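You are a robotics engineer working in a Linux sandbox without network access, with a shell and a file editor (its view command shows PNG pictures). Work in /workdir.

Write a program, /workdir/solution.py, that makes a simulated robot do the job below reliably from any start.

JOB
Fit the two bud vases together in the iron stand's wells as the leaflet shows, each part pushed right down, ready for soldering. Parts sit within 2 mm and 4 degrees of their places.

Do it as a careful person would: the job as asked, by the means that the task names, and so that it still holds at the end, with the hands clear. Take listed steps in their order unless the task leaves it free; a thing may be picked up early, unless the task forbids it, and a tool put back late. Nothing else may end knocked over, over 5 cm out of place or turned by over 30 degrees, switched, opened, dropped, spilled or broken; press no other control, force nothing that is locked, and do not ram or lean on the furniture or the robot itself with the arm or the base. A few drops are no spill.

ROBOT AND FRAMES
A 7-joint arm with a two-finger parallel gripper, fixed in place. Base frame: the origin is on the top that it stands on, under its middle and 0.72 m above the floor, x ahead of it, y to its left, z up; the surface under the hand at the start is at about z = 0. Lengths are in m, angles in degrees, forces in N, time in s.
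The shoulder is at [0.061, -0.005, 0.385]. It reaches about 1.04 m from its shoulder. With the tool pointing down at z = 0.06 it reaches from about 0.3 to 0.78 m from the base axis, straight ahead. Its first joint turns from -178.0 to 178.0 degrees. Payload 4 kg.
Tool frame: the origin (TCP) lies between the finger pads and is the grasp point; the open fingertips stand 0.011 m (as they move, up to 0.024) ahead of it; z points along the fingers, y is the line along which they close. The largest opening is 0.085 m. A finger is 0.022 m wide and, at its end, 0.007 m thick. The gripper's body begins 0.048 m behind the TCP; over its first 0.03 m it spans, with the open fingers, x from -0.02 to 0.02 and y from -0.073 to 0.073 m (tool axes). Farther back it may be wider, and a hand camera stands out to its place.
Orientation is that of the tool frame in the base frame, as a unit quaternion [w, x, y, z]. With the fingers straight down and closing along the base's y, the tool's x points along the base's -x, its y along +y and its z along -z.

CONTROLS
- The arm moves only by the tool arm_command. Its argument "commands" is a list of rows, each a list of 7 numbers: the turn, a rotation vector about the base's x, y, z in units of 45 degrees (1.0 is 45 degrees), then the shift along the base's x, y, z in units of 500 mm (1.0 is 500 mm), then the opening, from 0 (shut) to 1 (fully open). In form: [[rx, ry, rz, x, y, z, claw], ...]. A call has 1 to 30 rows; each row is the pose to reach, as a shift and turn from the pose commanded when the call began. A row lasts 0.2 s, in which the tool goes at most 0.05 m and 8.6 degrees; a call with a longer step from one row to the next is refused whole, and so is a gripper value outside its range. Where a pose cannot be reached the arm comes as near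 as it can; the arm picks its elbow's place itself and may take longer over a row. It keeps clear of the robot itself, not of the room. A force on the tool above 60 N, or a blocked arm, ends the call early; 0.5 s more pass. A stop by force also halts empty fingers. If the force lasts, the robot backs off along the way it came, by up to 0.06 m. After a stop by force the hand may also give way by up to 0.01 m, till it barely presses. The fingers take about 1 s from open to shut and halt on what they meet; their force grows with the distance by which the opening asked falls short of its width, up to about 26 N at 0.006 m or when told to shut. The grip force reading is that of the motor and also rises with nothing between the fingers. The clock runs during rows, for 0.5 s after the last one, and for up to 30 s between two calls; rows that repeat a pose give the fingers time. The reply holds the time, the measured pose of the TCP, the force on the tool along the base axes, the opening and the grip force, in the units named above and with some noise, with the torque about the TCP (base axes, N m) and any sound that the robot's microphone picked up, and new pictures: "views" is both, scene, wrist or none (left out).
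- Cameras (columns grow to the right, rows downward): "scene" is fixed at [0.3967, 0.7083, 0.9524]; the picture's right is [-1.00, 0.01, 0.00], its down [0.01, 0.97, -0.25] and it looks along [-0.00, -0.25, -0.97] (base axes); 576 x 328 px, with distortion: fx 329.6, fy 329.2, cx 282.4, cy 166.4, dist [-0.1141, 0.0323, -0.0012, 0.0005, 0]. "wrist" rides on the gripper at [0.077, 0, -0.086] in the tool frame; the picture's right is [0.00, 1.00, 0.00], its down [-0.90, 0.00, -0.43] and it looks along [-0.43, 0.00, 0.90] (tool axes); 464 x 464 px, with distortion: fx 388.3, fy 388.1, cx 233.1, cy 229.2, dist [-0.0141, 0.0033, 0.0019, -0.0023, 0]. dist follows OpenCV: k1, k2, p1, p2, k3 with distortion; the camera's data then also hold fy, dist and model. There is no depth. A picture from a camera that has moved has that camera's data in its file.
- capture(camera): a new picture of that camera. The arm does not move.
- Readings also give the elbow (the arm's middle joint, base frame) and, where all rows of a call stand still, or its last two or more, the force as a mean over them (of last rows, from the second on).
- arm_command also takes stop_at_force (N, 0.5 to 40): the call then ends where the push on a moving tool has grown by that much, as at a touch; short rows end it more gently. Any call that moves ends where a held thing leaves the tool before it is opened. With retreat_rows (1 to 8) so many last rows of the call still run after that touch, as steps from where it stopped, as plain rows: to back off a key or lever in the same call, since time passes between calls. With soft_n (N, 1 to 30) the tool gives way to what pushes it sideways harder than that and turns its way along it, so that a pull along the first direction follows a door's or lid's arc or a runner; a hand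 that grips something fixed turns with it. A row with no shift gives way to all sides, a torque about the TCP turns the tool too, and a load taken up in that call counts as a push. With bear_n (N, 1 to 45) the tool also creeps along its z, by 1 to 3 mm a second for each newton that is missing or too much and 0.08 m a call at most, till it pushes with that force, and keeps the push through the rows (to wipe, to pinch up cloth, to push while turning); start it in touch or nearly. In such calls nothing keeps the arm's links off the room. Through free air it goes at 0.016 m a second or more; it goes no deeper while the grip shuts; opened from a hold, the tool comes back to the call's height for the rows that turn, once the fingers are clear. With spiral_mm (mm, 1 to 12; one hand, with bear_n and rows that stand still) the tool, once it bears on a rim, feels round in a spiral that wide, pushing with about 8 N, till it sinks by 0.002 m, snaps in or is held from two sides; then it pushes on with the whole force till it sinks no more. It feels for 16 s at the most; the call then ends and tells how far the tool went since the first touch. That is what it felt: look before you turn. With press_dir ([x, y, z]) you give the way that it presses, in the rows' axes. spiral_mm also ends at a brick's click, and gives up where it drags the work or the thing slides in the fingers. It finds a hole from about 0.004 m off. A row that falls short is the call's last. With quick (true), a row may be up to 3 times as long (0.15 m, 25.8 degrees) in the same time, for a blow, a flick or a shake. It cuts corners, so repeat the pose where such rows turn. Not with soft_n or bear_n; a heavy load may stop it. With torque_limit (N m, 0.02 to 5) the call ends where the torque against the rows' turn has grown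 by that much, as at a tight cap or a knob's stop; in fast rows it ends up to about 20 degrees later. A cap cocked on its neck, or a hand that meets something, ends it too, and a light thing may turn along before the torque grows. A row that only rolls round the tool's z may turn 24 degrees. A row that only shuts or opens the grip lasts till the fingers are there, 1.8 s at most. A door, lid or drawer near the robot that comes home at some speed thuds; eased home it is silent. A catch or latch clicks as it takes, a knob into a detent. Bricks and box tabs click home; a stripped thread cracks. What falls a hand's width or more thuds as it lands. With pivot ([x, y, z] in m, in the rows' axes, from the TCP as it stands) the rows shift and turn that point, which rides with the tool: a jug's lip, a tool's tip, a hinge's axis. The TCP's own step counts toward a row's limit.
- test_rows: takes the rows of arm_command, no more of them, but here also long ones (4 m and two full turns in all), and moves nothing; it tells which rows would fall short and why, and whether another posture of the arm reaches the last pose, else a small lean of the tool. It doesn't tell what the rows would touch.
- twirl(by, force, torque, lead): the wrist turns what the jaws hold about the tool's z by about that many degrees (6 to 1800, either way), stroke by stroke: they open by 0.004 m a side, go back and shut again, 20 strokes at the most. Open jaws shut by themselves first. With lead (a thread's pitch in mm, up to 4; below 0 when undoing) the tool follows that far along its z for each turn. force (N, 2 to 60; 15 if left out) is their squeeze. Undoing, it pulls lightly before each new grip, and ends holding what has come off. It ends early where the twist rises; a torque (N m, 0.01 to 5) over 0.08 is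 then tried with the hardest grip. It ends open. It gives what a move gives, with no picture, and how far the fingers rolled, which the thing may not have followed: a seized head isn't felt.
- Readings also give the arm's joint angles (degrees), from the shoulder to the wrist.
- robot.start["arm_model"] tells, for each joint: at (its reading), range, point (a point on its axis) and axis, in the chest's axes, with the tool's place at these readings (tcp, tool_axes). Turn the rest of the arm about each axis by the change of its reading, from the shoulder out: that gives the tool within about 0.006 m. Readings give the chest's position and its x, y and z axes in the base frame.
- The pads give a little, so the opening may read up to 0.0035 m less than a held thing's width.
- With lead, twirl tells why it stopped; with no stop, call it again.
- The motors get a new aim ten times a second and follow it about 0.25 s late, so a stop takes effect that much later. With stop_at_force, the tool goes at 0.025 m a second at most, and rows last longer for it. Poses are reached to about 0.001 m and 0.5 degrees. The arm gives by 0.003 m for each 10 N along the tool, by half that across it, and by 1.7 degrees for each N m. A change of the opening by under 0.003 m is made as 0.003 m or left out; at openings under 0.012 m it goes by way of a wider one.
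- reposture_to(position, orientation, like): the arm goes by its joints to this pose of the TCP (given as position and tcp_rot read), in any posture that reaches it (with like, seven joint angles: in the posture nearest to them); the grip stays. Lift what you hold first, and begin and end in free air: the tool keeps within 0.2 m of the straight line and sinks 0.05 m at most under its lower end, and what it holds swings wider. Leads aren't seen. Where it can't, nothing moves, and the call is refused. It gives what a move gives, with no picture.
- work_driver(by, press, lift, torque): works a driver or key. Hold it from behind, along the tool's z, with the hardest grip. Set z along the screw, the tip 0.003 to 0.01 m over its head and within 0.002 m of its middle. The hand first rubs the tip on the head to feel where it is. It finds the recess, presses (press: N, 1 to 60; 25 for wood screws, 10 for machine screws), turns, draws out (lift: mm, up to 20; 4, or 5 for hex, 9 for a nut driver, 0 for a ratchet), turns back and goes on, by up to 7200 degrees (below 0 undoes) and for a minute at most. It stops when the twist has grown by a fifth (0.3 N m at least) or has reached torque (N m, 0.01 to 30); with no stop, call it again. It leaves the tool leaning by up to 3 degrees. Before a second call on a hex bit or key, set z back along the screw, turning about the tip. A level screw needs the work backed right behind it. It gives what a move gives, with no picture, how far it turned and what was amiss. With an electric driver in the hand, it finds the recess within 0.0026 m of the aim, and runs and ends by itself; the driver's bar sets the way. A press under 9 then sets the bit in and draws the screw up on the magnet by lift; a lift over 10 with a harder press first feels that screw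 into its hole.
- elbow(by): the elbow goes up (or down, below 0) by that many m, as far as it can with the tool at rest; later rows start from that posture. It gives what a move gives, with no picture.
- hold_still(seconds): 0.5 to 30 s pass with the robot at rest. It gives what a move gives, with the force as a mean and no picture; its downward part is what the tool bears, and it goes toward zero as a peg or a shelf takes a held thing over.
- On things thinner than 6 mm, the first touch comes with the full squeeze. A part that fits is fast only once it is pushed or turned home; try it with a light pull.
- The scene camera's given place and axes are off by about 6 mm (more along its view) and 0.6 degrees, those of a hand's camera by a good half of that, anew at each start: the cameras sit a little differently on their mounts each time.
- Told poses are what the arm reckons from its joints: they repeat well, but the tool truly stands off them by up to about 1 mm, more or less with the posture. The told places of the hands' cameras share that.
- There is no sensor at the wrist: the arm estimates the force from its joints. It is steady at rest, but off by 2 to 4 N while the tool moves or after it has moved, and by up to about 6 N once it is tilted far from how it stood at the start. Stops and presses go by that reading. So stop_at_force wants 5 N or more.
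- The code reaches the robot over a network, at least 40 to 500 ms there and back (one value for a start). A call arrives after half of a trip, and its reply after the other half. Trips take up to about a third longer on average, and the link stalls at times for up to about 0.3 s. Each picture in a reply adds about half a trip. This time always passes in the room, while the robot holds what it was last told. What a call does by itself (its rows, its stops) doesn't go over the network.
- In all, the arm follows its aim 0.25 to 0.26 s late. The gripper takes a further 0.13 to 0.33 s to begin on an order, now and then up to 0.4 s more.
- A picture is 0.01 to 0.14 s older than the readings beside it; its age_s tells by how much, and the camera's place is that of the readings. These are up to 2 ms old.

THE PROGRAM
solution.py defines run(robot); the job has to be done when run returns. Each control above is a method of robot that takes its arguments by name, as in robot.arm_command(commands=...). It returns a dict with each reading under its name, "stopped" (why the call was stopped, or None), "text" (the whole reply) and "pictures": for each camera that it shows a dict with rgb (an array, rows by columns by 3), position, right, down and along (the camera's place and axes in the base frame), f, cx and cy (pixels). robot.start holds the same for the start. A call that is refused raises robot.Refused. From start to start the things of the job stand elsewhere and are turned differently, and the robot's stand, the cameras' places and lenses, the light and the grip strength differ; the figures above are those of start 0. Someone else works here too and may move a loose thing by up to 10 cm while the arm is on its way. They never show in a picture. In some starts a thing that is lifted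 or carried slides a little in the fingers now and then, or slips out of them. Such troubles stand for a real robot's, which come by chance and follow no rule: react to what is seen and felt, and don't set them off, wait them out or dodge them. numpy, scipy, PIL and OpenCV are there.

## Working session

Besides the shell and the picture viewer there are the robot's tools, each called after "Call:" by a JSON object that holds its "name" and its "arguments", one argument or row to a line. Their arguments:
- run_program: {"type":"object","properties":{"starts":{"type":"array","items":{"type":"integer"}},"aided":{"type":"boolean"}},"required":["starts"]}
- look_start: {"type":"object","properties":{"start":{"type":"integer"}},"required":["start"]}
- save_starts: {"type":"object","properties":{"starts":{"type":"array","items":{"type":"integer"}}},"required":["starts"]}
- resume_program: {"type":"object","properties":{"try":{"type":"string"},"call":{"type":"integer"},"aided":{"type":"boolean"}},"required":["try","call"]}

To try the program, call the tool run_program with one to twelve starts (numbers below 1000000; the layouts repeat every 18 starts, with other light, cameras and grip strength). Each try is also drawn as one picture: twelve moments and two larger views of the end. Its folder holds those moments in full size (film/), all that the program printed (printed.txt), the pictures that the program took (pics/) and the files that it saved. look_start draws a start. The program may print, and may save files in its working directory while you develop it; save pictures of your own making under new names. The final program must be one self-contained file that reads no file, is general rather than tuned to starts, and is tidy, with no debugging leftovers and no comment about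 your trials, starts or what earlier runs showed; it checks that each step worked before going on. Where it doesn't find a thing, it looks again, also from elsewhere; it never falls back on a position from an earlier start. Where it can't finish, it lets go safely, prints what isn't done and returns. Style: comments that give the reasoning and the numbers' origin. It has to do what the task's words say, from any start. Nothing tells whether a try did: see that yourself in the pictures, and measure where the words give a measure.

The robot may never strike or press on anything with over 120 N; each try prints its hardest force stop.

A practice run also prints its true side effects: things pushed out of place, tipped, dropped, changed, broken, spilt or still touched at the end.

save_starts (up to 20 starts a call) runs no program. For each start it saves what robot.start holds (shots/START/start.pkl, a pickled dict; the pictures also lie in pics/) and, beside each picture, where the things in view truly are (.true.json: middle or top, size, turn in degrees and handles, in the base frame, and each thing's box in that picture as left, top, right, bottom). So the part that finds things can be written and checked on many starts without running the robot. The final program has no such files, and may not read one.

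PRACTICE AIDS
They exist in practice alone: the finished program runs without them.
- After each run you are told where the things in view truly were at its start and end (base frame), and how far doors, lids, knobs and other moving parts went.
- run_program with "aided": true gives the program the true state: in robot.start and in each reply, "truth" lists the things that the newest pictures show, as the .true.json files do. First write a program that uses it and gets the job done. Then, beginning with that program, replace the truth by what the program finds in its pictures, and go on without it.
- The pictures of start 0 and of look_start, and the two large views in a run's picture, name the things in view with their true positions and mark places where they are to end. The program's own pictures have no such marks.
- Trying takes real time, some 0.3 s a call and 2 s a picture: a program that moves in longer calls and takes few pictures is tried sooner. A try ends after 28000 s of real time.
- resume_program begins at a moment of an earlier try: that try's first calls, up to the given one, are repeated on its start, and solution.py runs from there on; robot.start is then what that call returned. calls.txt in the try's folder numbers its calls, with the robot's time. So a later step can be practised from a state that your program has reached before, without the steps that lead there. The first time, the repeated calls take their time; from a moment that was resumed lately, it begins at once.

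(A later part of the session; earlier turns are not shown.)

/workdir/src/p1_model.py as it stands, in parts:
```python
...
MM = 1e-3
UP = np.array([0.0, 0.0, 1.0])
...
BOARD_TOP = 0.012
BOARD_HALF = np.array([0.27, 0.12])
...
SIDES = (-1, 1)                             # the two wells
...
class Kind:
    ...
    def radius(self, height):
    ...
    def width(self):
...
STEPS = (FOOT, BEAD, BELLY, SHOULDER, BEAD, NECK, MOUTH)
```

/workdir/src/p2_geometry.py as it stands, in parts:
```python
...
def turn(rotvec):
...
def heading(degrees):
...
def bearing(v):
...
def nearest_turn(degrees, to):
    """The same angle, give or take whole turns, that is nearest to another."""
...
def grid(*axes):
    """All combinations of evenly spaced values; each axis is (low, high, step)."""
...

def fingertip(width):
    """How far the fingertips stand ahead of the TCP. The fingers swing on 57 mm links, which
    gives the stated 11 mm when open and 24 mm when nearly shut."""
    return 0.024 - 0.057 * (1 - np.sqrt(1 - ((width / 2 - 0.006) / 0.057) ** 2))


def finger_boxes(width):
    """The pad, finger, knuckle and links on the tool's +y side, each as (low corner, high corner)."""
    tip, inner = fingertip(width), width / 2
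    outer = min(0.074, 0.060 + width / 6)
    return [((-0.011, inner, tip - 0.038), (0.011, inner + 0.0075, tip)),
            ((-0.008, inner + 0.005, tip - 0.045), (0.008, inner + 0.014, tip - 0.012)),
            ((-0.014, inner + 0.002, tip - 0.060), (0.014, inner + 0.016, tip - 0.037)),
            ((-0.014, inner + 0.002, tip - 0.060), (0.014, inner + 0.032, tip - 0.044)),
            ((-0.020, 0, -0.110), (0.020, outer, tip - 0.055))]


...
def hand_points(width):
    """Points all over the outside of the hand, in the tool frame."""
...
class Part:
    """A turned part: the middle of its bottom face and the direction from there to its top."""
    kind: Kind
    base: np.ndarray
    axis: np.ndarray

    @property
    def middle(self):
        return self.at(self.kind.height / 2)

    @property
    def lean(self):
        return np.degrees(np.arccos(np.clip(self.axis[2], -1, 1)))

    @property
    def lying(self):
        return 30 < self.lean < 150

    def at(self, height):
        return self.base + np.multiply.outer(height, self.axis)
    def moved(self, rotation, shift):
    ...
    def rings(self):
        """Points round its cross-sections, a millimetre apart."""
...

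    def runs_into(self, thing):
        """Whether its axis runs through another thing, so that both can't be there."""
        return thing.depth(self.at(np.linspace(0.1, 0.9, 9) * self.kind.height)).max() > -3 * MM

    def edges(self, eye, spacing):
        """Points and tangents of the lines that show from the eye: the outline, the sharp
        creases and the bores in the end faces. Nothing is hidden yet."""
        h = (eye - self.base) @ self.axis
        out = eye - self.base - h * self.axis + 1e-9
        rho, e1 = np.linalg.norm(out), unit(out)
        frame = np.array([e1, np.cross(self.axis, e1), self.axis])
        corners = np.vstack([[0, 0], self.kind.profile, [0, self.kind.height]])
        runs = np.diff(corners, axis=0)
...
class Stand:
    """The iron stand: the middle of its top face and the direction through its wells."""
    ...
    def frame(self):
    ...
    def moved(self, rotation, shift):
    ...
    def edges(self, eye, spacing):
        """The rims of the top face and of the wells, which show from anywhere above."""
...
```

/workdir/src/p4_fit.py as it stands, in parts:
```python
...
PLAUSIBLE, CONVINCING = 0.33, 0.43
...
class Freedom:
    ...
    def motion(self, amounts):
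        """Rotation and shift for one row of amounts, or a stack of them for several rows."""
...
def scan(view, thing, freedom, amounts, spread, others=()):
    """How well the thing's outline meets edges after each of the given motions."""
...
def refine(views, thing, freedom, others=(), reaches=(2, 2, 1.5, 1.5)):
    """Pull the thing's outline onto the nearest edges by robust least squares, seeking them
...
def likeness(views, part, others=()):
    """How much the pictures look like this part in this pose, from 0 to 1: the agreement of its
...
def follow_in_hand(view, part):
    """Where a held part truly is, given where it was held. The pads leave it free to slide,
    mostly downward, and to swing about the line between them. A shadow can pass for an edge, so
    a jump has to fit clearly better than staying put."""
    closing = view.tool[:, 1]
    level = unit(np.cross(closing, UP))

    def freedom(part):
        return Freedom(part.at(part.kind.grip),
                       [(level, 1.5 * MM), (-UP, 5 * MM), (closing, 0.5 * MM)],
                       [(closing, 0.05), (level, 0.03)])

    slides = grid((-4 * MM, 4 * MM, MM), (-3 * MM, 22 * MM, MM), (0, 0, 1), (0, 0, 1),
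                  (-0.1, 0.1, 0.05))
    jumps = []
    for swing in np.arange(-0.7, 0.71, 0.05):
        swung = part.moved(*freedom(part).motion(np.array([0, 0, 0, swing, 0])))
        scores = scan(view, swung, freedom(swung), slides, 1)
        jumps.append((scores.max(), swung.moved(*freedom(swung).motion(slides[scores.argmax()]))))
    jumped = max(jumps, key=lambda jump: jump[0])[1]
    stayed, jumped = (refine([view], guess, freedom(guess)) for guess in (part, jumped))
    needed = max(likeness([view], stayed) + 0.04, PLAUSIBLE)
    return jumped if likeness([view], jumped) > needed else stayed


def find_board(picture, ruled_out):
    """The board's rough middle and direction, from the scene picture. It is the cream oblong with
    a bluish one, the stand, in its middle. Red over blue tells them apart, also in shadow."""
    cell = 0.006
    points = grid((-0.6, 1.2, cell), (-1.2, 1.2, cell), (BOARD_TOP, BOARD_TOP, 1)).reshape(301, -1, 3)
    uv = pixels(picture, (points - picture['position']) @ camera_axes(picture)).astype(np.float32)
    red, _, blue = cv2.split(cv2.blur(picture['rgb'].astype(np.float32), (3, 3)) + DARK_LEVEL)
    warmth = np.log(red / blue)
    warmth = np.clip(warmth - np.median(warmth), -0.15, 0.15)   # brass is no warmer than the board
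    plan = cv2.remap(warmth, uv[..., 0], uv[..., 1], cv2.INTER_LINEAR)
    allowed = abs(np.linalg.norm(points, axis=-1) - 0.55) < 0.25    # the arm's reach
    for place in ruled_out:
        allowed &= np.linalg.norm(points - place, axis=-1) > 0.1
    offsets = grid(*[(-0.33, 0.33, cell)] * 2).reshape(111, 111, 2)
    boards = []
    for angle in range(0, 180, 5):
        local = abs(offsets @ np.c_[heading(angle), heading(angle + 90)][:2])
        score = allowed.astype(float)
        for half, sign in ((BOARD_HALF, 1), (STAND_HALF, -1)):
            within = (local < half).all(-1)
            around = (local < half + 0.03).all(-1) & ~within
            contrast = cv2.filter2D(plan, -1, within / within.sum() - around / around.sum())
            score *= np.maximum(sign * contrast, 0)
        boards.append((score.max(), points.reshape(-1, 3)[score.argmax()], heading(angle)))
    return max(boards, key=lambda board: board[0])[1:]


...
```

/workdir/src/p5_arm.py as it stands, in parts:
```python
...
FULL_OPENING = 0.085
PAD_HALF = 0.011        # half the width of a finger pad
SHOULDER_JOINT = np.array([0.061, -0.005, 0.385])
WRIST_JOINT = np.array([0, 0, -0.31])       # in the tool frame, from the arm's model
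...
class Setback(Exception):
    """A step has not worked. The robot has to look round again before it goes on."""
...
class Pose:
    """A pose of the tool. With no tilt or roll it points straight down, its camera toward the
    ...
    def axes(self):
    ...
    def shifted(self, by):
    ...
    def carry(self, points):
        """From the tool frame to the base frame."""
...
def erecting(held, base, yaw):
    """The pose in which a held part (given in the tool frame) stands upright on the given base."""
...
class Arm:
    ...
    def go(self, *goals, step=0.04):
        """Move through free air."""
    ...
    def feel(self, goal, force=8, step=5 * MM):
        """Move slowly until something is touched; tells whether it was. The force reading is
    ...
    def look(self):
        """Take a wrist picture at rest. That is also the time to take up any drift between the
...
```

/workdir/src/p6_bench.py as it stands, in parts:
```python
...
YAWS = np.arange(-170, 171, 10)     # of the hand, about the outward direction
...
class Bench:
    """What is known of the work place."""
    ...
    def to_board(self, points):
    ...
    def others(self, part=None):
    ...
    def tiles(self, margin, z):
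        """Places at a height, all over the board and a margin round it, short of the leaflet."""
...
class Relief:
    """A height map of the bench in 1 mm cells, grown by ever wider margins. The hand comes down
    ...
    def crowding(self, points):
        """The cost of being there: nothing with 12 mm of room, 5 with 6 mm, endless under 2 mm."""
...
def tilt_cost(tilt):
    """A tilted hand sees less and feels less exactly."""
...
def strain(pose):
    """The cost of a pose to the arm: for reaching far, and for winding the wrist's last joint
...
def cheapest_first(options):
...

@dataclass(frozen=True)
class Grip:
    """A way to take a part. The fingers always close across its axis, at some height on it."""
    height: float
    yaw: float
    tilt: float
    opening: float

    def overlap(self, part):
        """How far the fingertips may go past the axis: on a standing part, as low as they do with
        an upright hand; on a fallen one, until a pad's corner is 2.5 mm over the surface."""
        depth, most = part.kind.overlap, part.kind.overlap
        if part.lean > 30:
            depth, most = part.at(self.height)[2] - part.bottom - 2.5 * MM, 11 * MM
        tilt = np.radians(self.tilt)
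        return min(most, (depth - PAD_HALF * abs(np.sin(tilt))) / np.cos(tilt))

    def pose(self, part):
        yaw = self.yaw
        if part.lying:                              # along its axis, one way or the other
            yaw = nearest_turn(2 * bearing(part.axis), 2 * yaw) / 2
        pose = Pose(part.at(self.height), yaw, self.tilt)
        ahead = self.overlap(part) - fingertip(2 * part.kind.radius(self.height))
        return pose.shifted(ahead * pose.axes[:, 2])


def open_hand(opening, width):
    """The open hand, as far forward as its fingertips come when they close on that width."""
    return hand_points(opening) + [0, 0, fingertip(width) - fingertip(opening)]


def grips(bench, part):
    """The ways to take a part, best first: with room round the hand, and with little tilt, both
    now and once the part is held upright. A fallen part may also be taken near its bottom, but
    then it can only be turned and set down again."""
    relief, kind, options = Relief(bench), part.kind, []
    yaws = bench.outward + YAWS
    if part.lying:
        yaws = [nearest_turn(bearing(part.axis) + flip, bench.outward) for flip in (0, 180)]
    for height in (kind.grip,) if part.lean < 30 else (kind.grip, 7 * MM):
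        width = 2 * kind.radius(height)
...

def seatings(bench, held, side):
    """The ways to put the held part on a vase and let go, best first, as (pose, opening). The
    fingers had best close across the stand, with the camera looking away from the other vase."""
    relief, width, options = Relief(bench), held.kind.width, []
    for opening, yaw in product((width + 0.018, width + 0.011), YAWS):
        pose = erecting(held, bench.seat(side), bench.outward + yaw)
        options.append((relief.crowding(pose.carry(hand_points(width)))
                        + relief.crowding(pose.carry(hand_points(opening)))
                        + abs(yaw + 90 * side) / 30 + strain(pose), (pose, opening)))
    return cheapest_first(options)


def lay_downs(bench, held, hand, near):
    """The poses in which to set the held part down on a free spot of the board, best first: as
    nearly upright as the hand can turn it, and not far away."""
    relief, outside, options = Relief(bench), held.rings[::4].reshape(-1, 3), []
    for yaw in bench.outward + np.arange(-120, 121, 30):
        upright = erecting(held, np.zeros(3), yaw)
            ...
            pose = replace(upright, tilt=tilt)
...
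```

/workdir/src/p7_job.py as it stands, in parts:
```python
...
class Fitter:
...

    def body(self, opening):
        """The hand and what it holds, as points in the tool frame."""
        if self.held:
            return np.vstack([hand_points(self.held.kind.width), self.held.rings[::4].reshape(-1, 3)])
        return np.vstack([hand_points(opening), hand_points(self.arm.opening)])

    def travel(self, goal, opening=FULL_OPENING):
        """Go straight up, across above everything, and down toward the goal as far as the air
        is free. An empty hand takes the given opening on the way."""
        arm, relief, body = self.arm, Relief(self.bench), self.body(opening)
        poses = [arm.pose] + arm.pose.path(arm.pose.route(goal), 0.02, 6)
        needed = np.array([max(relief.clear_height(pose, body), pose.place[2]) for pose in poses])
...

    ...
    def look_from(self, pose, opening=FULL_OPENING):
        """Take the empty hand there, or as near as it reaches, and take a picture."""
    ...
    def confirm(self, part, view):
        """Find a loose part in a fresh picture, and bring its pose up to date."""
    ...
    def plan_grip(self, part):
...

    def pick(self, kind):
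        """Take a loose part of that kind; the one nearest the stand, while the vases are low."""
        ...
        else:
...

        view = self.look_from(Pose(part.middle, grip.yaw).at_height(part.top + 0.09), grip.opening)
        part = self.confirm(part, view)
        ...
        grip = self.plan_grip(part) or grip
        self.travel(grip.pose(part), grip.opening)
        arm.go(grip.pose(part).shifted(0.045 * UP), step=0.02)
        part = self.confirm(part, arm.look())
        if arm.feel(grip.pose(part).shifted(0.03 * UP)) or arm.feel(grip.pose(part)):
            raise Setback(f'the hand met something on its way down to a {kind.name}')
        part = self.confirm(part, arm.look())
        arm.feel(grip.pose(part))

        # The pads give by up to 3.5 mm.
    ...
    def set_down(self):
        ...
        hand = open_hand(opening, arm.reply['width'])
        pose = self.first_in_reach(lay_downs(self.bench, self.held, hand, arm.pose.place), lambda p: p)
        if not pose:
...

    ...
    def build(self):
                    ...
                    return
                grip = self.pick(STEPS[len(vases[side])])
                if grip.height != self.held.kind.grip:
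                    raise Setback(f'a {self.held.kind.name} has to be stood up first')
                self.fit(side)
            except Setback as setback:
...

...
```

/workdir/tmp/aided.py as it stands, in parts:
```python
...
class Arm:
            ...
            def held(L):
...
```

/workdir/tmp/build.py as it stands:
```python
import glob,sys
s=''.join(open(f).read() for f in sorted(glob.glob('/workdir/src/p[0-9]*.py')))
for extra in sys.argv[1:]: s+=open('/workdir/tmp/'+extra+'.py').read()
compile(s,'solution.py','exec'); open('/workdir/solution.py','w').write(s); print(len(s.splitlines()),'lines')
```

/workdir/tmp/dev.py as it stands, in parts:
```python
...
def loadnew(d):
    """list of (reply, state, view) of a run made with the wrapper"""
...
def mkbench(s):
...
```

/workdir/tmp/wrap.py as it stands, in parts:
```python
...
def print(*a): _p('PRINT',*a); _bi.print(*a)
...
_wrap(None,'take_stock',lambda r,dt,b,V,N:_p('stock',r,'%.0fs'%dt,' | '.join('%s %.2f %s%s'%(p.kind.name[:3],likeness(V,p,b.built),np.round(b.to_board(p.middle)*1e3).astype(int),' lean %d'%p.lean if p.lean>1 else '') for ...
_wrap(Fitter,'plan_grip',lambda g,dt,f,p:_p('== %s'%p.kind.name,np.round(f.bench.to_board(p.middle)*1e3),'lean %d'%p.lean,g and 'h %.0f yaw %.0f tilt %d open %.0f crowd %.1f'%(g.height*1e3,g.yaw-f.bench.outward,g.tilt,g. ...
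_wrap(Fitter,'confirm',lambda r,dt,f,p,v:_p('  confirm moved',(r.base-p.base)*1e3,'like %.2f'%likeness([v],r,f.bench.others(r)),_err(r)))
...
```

View /workdir/runs/012_start1/film.png

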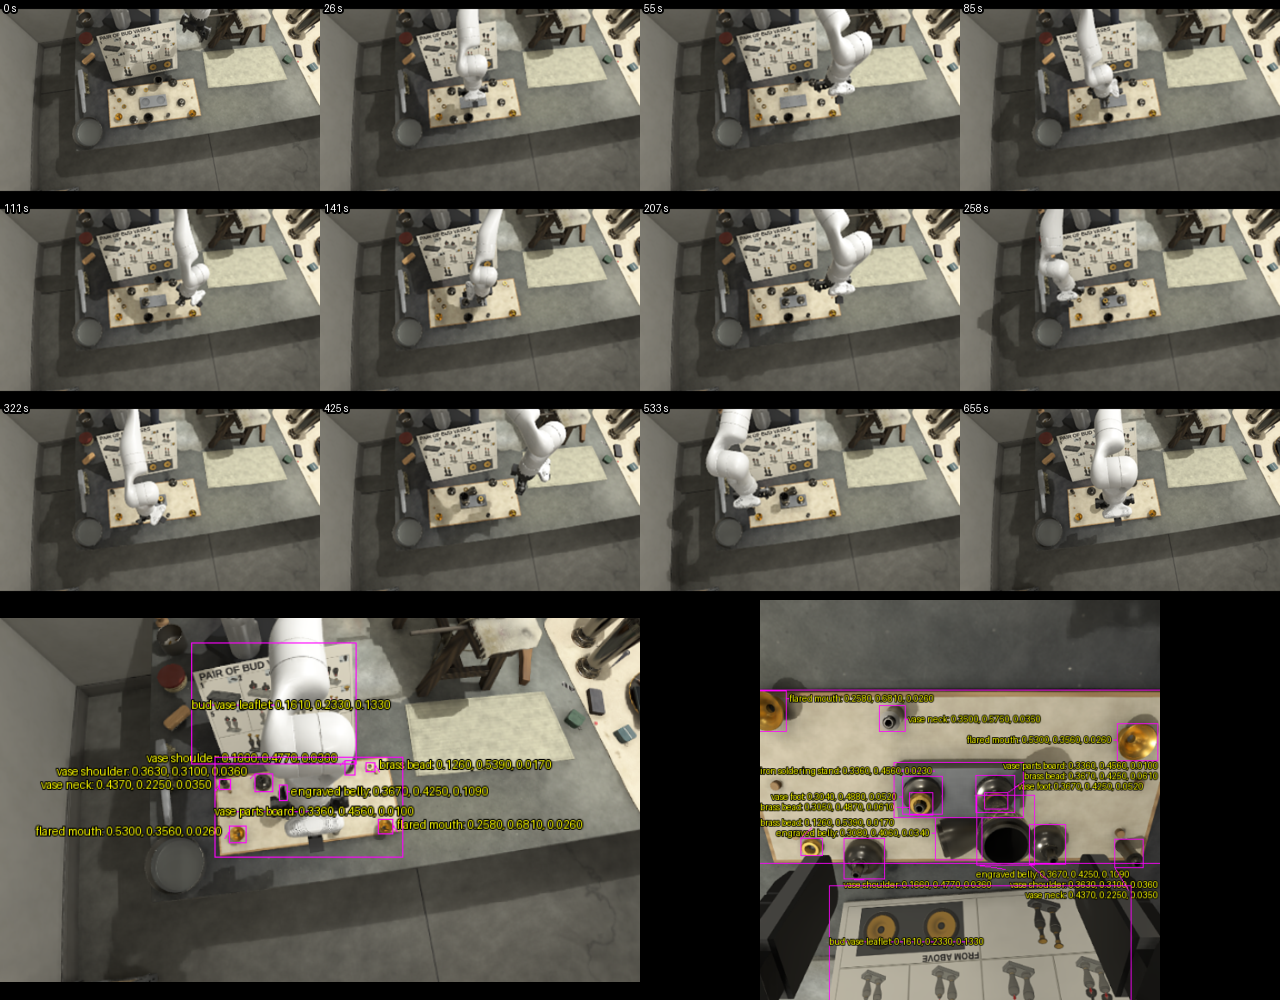

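```bash
cd /workdir && cp -r src old/src_012 && python3 - <<'E'
import re
p='src/p6_bench.py'; s=open(p).read()
a=s.index('@dataclass(frozen=True)\nclass Grip:'); b=s.index('def seatings(')
s=s[:a]+'''@dataclass(frozen=True)
class Grip:
    """A way to take a part. The fingers always close across its axis, at some height on it."""
    height: float
    opening: float
    overlap: float          # how far the fingertips go past the axis
    yaw: float
    tilt: float
    roll: float

    def pose(self, part):
        yaw = self.yaw
        if part.lying:      # of the two yaws that keep the closing line square to it, the nearer
            skew = np.degrees(np.arcsin(np.tan(np.radians(self.roll)) / np.tan(np.radians(part.lean))))
            yaw = min((nearest_turn(bearing(part.axis) + by, yaw) for by in (skew, 180 - skew)),
                      key=lambda square: abs(square - self.yaw))
        pose = Pose(part.at(self.height), yaw, self.tilt, self.roll)
        ahead = self.overlap - fingertip(2 * part.kind.radius(self.height))
        return pose.shifted(ahead * pose.axes[:, 2])


def open_hand(opening, width):
    """The open hand, as far forward as its fingertips come when they close on that width."""
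    return hand_points(opening) + [0, 0, fingertip(width) - fingertip(opening)]


def conceivable_grips(part, outward):
    """All grips that keep the fingertips off the surface. On a standing part they go as low as
    with an upright hand; on a fallen one, until a pad's corner is 2.5 mm over the surface."""
    kind = part.kind
    heights, margins, yaws, rolls = [kind.grip], (0.018, 0.011), outward + YAWS, [0]
    if part.lean > 30:
        heights += [7 * MM, kind.height / 2]
    if part.lying:          # a rolled hand keeps one finger up, clear of what the part lies against
        margins, rolls = (0.026, 0.018, 0.011), range(-40, 41, 10)
        yaws = [nearest_turn(bearing(part.axis) + flip, outward) for flip in (0, 180)]
    for height, margin, tilt, roll in product(heights, margins, range(-60, 31, 10), rolls):
        opening = 2 * kind.radius(height) + margin
        depth, wishes = kind.overlap, [kind.overlap]
        if part.lean > 30:
            depth, wishes = part.at(height)[2] - part.bottom - 2.5 * MM, [11 * MM, 5 * MM]
        x, y, z = abs(Pose(part.base, 0, tilt, roll).axes[2])
        most = (depth - PAD_HALF * x - (opening / 2 + FINGER_THICKNESS) * y) / z
        for overlap, yaw in product({min(wish, most) for wish in wishes}, yaws):
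            if overlap > MM:
                yield Grip(height, opening, overlap, yaw, tilt, roll)


def grips(bench, part):
    """The ways to take a part, best first: with room round the hand, and with little tilt, both
    now and once the part is held upright. A part that is not taken at its proper height can only
    be turned and set down again."""
    relief, options = Relief(bench), []
    for grip in conceivable_grips(part, bench.outward):
        pose = grip.pose(part)
        hand = open_hand(grip.opening, 2 * part.kind.radius(grip.height))
        upright = erecting(part.moved(pose.axes.T, 0), part.base, pose.yaw)
        # Dark parts show best with the pale board behind them.
        behind = abs(bench.to_board(part.base - 0.07 * heading(pose.yaw))[:2]) - BOARD_HALF
        options.append((relief.crowding(pose.carry(hand)) + strain(pose.shifted(0.1 * UP))
                        + tilt_cost(grip.tilt) + tilt_cost(grip.roll) + tilt_cost(upright.tilt)
                        + 3 * MM / grip.overlap + 20 * (grip.height != part.kind.grip)
                        + 40 * max(*behind, 0), grip))
    return cheapest_first(options)


'''+s[b:]
open(p,'w').write(s)
p='src/p5_arm.py'; s=open(p).read()
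s=s.replace("PAD_HALF = 0.011        # half the width of a finger pad\n","")
open(p,'w').write(s)
p='src/p1_model.py'; s=open(p).read()
open(p,'w').write(s)
p='src/p2_geometry.py'; s=open(p).read()
s=s.replace('''def fingertip(width):''','''PAD_HALF, FINGER_THICKNESS = 0.011, 0.0075


def fingertip(width):''',1)
s=s.replace("[((-0.011, inner, tip - 0.038), (0.011, inner + 0.0075, tip)),","[((-PAD_HALF, inner, tip - 0.038), (PAD_HALF, inner + FINGER_THICKNESS, tip)),")
open(p,'w').write(s)
E
cat > tmp/u7.py <<'E'
exec(open('/workdir/tmp/dev.py').read())
I=loadnew('/workdir/runs/012_start1')
for k,(l,s,f) in enumerate(I):
    if any(t[0]=='belly' and t[2][2]<.5 for t in s['loose'] or []) and (k%8==0):
        b=mkbench(s); p=[p for p in b.loose if p.lying][0]; t0=time.time()
        G=grips(b,p); print(k,l['time_s'],len(b.built),b.to_board(p.middle),b.frame@p.axis,len(G),'%.1fs'%(time.time()-t0))
        for g in G[:4]:
            print('    h %.0f open %.0f ov %.1f yaw %.0f tilt %d roll %d'%(g.height*1e3,g.opening*1e3,g.overlap*1e3,g.yaw-b.outward,g.tilt,g.roll),Relief(b).crowding(g.pose(p).carry(open_hand(g.opening,2*p.kind.radius(g.height)))), g.pose(p).axes[:,1]@p.axis)
        if l['time_s']>400: break
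E
python3 tmp/u7.py
```

```text
32 221.8 2 [-0.016 -0.055  0.034] [ 0.953 -0.216  0.215] 73 0.6s
    h 71 open 80 ov 5.0 yaw 103 tilt 20 roll -20 5.0 9.842231630598706e-16
    h 71 open 80 ov 5.0 yaw -77 tilt -20 roll 20 5.0 -8.17689709366097e-16
    h 71 open 80 ov 3.9 yaw -77 tilt -40 roll 20 10.0 -7.860258580267809e-16
    h 71 open 80 ov 5.3 yaw -77 tilt -30 roll 20 10.0 -9.287120118286128e-16
40 267.5 3 [-0.016 -0.055  0.034] [ 0.953 -0.216  0.215] 73 0.6s
    h 71 open 80 ov 5.0 yaw 103 tilt 20 roll -20 5.0 9.842231630598706e-16
    h 71 open 80 ov 5.0 yaw -77 tilt -20 roll 20 5.0 -8.17689709366097e-16
    h 71 open 80 ov 3.9 yaw -77 tilt -40 roll 20 10.0 -7.860258580267809e-16
    h 71 open 80 ov 5.3 yaw -77 tilt -30 roll 20 10.0 -9.287120118286128e-16
48 315.4 4 [-0.016 -0.055  0.034] [ 0.953 -0.216  0.215] 73 0.6s
    h 71 open 80 ov 5.0 yaw 103 tilt 20 roll -20 5.0 9.842231630598706e-16
    h 71 open 80 ov 5.0 yaw -77 tilt -20 roll 20 5.0 -8.17689709366097e-16
    h 71 open 80 ov 3.9 yaw -77 tilt -40 roll 20 10.0 -7.860258580267809e-16
    h 71 open 80 ov 5.3 yaw -77 tilt -30 roll 20 10.0 -9.287120118286128e-16
56 361.3 5 [-0.016 -0.055  0.034] [ 0.953 -0.216  0.215] 45 0.6s
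    h 71 open 80 ov 5.0 yaw 103 tilt 20 roll -20 5.0 9.842231630598706e-16
    h 71 open 80 ov 5.0 yaw -77 tilt -20 roll 20 5.0 -8.17689709366097e-16
    h 71 open 80 ov 3.9 yaw -77 tilt -40 roll 20 10.0 -7.860258580267809e-16
    h 71 open 80 ov 5.3 yaw -77 tilt -30 roll 20 10.0 -9.287120118286128e-16
64 410.9 5 [-0.016 -0.055  0.034] [ 0.953 -0.215  0.213] 39 0.6s
    h 71 open 80 ov 5.0 yaw 103 tilt 20 roll -20 5.0 5.168589139831067e-16
    h 71 open 80 ov 5.0 yaw -77 tilt -20 roll 20 5.0 -5.168589139831067e-16
    h 71 open 80 ov 3.7 yaw -77 tilt -40 roll 20 10.0 -5.841821617261431e-16
    h 71 open 80 ov 5.1 yaw -77 tilt -30 roll 20 10.0 -6.515054094691794e-16
```

```bash
cd /workdir && python3 - <<'E'
p='src/p7_job.py'; s=open(p).read()
a=s.index('    def body(self, opening):'); b=s.index('    def travel(')
s=s[:a]+'''    def body(self, opening):
        """The hand and what it holds, as points in the tool frame. A part that is held crosswise
        may swing down about the line between the pads."""
        if not self.held:
            return np.vstack([hand_points(opening), hand_points(self.arm.opening)])
        outside, pivot = self.held.outside, np.array([0, 0, fingertip(self.arm.reply['width'])])
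        swings = (0,) if self.held.lean > 150 else np.linspace(-1.5, 1.5, 7)
        return np.vstack([hand_points(self.held.kind.width)]
                         + [pivot + (outside - pivot) @ turn([0, swing, 0]) for swing in swings])

'''+s[b:]
a=s.index('    def pick(self, kind):'); b=s.index("        view = self.look_from(Pose(part.middle, grip.yaw)")
s=s[:a]+'''    def choose(self, kind):
        """The part to take next, and its grip. Of that kind it is the one nearest the stand, while
        the vases are still low. If the hand can get at none, it is a part that lies in the way."""
        bench = self.bench
        parts = [part for part in bench.loose if part.kind is kind]
        parts.sort(key=lambda part: np.linalg.norm(part.middle - bench.middle))
        apart = {other: min(np.linalg.norm(other.middle - part.middle) for part in parts)
                 for other in bench.loose if parts and other not in parts}
        for part in parts + [other for other in sorted(apart, key=apart.get) if apart[other] < 0.1]:
            grip = self.plan_grip(part)
            if grip:
                return part, grip
        raise Setback(f'no {kind.name} was found that the hand can get at')

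    def pick(self, part, grip):
        """Take a loose part, looking at it again at each stage of the way down. Returns the grip."""
        arm, bench, kind = self.arm, self.bench, part.kind
'''+s[b:]
s=s.replace('''        self.travel(grip.pose(part), grip.opening)
        arm.go(grip.pose(part).shifted(0.045 * UP), step=0.02)
        part = self.confirm(part, arm.look())
        if arm.feel(grip.pose(part).shifted(0.03 * UP)) or arm.feel(grip.pose(part)):
            raise Setback(f'the hand met something on its way down to a {kind.name}')
        part = self.confirm(part, arm.look())
        arm.feel(grip.pose(part))
''','''        self.travel(grip.pose(part), grip.opening)
        for rises in ((0.045,), (0.03, 0)):
            if any(arm.feel(grip.pose(part).shifted(rise * UP)) for rise in rises):
                raise Setback(f'the hand met something on its way down to a {kind.name}')
            part = self.confirm(part, arm.look())
        arm.feel(grip.pose(part))
''')
s=s.replace('''                grip = self.pick(STEPS[len(vases[side])])
                if grip.height != self.held.kind.grip:
                    raise Setback(f'a {self.held.kind.name} has to be stood up first')
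''','''                kind = STEPS[len(vases[side])]
                grip = self.pick(*self.choose(kind))
                if self.held.kind is not kind or grip.height != kind.grip:
                    raise Setback(f'a {self.held.kind.name} has to be put down elsewhere first')
''')
open(p,'w').write(s)

p='src/p2_geometry.py'; s=open(p).read()
s=s.replace('''    @property
    def bottom(self):''','''    @property
    def outside(self):
        return self.rings[::4].reshape(-1, 3)

    @property
    def bottom(self):''')
s=s.replace('''        """Whether its axis runs through another thing, so that both can't be there."""
        return thing.depth(self.at(np.linspace(0.1, 0.9, 9) * self.kind.height)).max() > -3 * MM
''','''        """Whether it lies so deep in another thing that both can't be there."""
        axis = self.at(np.linspace(0.1, 0.9, 9) * self.kind.height)
        return thing.depth(axis).max() > -3 * MM or thing.depth(self.outside).max() > 4 * MM
''')
open(p,'w').write(s)

p='src/p6_bench.py'; s=open(p).read()
a=s.index('def lay_downs(')
s=s[:a]+'''def lay_downs(bench, held, hand):
    """The poses in which to set the held part down on the board, best first: as nearly upright
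    as the hand can turn it, and well away from everything else."""
    relief, options = Relief(bench), []
    taken = np.array([part.middle for part in bench.others()] + [*map(bench.stand.well, SIDES)])
    spots = bench.tiles(-0.04, BOARD_TOP)
    rooms = np.linalg.norm((spots[:, None] - taken)[..., :2], axis=-1).min(1)
    for yaw in bench.outward + np.arange(-120, 121, 30):
        upright = erecting(held, np.zeros(3), yaw)
        for tilt in np.unique(np.clip(upright.tilt, np.arange(-60, 1, 10), np.arange(60, -1, -10))):
            pose = replace(upright, tilt=tilt)
            points = pose.carry(np.vstack([held.outside, hand]))
            middle, lowest = pose.carry(held.middle), points[:, 2].min()
            fall = pose.carry(held.outside)[:, 2].min() - lowest    # where the hand is the lower
            for spot, room in zip(spots, rooms):
                shift = spot - np.append(middle[:2], lowest)
                options.append((relief.crowding(points + shift + 3 * MM * UP) + 500 * fall
                                + abs(tilt - upright.tilt) / 2 + strain(pose.shifted(shift))
                                + 0.3 / room, pose.shifted(shift)))
    return cheapest_first(options)
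'''
open(p,'w').write(s)
p='src/p7_job.py'; s=open(p).read()
s=s.replace("lay_downs(self.bench, self.held, hand, arm.pose.place), lambda p: p)","lay_downs(self.bench, self.held, hand), lambda pose: pose)")
open(p,'w').write(s)

p='src/p4_fit.py'; s=open(p).read()
a=s.index("    slides = grid((-4 * MM, 4 * MM, MM)"); b=s.index("def find_board(")
s=s[:a]+'''    stayed = refine([view], part, freedom(part))
    to_beat = likeness([view], stayed)
    slides = grid((-4 * MM, 4 * MM, MM), (-3 * MM, 22 * MM, MM), (0, 0, 1), (0, 0, 1),
                  (-0.1, 0.1, 0.05))
    jumps, widest = [], 0.7 if to_beat > CONVINCING else 1.6
    for swing in np.arange(-widest, widest + 0.01, 0.05):
        swung = part.moved(*freedom(part).motion(np.array([0, 0, 0, swing, 0])))
        scores = scan(view, swung, freedom(swung), slides, 1)
        jumps.append((scores.max(), swung.moved(*freedom(swung).motion(slides[scores.argmax()]))))
    jumped = max(jumps, key=lambda jump: jump[0])[1]
    jumped = refine([view], jumped, freedom(jumped))
    return jumped if likeness([view], jumped) > max(to_beat + 0.04, PLAUSIBLE) else stayed


'''+s[b:]
open(p,'w').write(s)

p='tmp/wrap.py'; s=open(p).read()
s=s.replace("'h %.0f yaw %.0f tilt %d open %.0f crowd %.1f'%(g.height*1e3,g.yaw-f.bench.outward,g.tilt,g.opening*1e3,","'h %.0f yaw %.0f tilt %d roll %d ov %.1f open %.0f crowd %.1f'%(g.height*1e3,g.yaw-f.bench.outward,g.tilt,g.roll,g.overlap*1e3,g.opening*1e3,")
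open(p,'w').write(s)
E
grep -n "lean" src/p7_job.py; sed -n 185,200p runs/012_start1/calls.txt; sed -n 95,101p runs/012_start1/calls.txt
```

```text
31:        swings = (0,) if self.held.lean > 150 else np.linspace(-1.5, 1.5, 7)
224:            if part.lean < 10:
260:                if part.lean < 2.5 and np.linalg.norm(part.base - hover) < 4 * MM:
185 334.4 s arm_command
186 337.4 s arm_command
187 338.6 s arm_command
188 339.7 s arm_command
189 340.5 s arm_command
190 343.8 s arm_command
191 344.9 s arm_command
192 346.0 s arm_command
193 347.1 s arm_command
194 347.9 s arm_command
195 348.9 s arm_command
196 353.3 s arm_command
197 354.0 s arm_command
198 356.9 s arm_command
199 357.6 s arm_command
200 360.5 s arm_command
95 168.9 s arm_command
96 169.7 s arm_command
97 172.5 s arm_command
98 173.3 s arm_command
99 176.1 s arm_command
100 176.9 s arm_command
101 207.0 s test_rows
```

```bash
cd /workdir && python3 - <<'E'
p='src/p2_geometry.py'; s=open(p).read()
a=s.index("    def runs_into(self, thing):"); b=s.index("    def edges(self, eye, spacing):")
s=s[:a]+'''    def runs_into(self, other):
        """Whether the axis of either part runs through the other, so that both can't be there."""
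        return any(a.depth(b.at(np.linspace(0.1, 0.9, 9) * b.kind.height)).max() > -3 * MM
                   for a, b in ((self, other), (other, self)))

'''+s[b:]
open(p,'w').write(s)
E
cat > tmp/mkres.py <<'E'
# usage: mkres.py run time_s  -> writes tmp/res.py with the bench state of that run at that time
import sys,pickle,numpy as np
L=pickle.load(open('/workdir/runs/%s/log.pkl'%sys.argv[1],'rb')); t=float(sys.argv[2])
k=min(range(len(L)),key=lambda i:abs(L[i][1]['time_s']-t)); s=L[min(k+int(sys.argv[3]) if len(sys.argv)>3 else k,len(L)-1)][2]
print(L[k][1]['time_s'],L[k][1]['width'],s['stack'],{a:len(b) for a,b in s['vases'].items()})
l0=L[0][1]
import re
def r(x): return repr(x).replace('array(','np.array(').replace('np.float64','float')
np.set_printoptions(precision=8,floatmode='unique')
open('/workdir/tmp/res.py','w').write('''

def _before(f):
    s=%s
    KN={k.name:k for k in STEPS}; mk=lambda t:Part(KN[t[0]],t[1],t[2])
    f.arm.mount.place,f.arm.mount.axes=s['mount']
    f.bench=b=Bench(Stand(*s['stand'])); b.loose=[mk(t) for t in s['loose']]
    b.vases={k:[mk(t) for t in v] for k,v in s['vases'].items()}
    f.held=s['held'] and mk(s['held'])
    f.arm.opening=0 if f.held else f.arm.reply['width']
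    globals().get('_then',lambda f:None)(f)
'''%r({k:v for k,v in s.items() if k!='stack'}))
E
python3 tmp/mkres.py 012_start1 347.9 && python3 tmp/build.py wrap res
```

```text
347.9 0.0853 ['build', 'fit', 'new', 'inspect', 'look_from', 'new'] {-1: 3, 1: 2}
1561 lines
```

Call:
{"name": "resume_program", "arguments": {
  "try": "012_start1",
  "call": 194,
  "aided": true
}}

```text
start 1: the program ran to its end; ended at 1031 s after 383 calls; force stops 0; side effects: none; picture: runs/015_start1/film.png
truly, at the start (base frame, m): vase foot middle [0.49, 0.432, 0.036], turned 162.0 degrees; vase foot middle [0.239, 0.591, 0.036], turned 145.0 degrees; brass bead middle [0.463, 0.336, 0.017], turned 135.0 degrees; brass bead middle [0.303, 0.375, 0.017], turned 109.0 degrees; engraved belly middle [0.436, 0.502, 0.055], turned 55.0 degrees; engraved belly middle [0.231, 0.414, 0.055], turned 137.0 degrees; vase shoulder middle [0.363, 0.31, 0.036], turned 141.0 degrees; vase shoulder middle [0.166, 0.477, 0.036], turned -78.0 degrees; brass bead middle [0.451, 0.287, 0.017], turned 59.0 degrees; brass bead middle [0.126, 0.539, 0.017], turned -157.0 degrees; vase neck middle [0.437, 0.225, 0.035], turned 178.0 degrees; vase neck middle [0.35, 0.575, 0.035], turned -156.0 degrees; flared mouth middle [0.53, 0.356, 0.026], turned 125.0 degrees; flared mouth middle [0.258, 0.681, 0.026], turned 156.0 degrees; bud vase leaflet middle [0.161, 0.233, 0.133], turned 140.0 degrees; holding cord middle [-0.334, 0.558, 0.186]
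truly, at the end (base frame, m): vase foot middle [0.367, 0.425, 0.052], turned -159.0 degrees; vase foot middle [0.304, 0.488, 0.052], turned 15.0 degrees; brass bead middle [0.367, 0.425, 0.061], turned -135.0 degrees; brass bead middle [0.367, 0.425, 0.178], turned 71.0 degrees; engraved belly middle [0.367, 0.425, 0.108], turned 95.0 degrees; engraved belly middle [0.304, 0.488, 0.108], turned -127.0 degrees; vase shoulder middle [0.368, 0.425, 0.168], turned -69.0 degrees; vase shoulder middle [0.304, 0.489, 0.168], turned 58.0 degrees; brass bead middle [0.305, 0.488, 0.061], turned -32.0 degrees; brass bead middle [0.304, 0.489, 0.178], turned 61.0 degrees; vase neck middle [0.304, 0.488, 0.205], turned 158.0 degrees; vase neck middle [0.368, 0.425, 0.205], turned -66.0 degrees; flared mouth middle [0.368, 0.425, 0.233], turned -146.0 degrees; flared mouth middle [0.304, 0.488, 0.233], turned 36.0 degrees; iron soldering stand middle [0.336, 0.456, 0.023], turned 135.0 degrees; vase parts board middle [0.336, 0.456, 0.01], turned 135.0 degrees
Setback: the arm stopped in row 5: the held thing left the tool; the commanded pose is now the measured one.
Setback: the arm stopped in row 1: the held thing left the tool; the commanded pose is now the measured one.
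Setback: the arm stopped in row 4: the held thing left the tool; the commanded pose is now the measured one.
Both vases are fitted.
```

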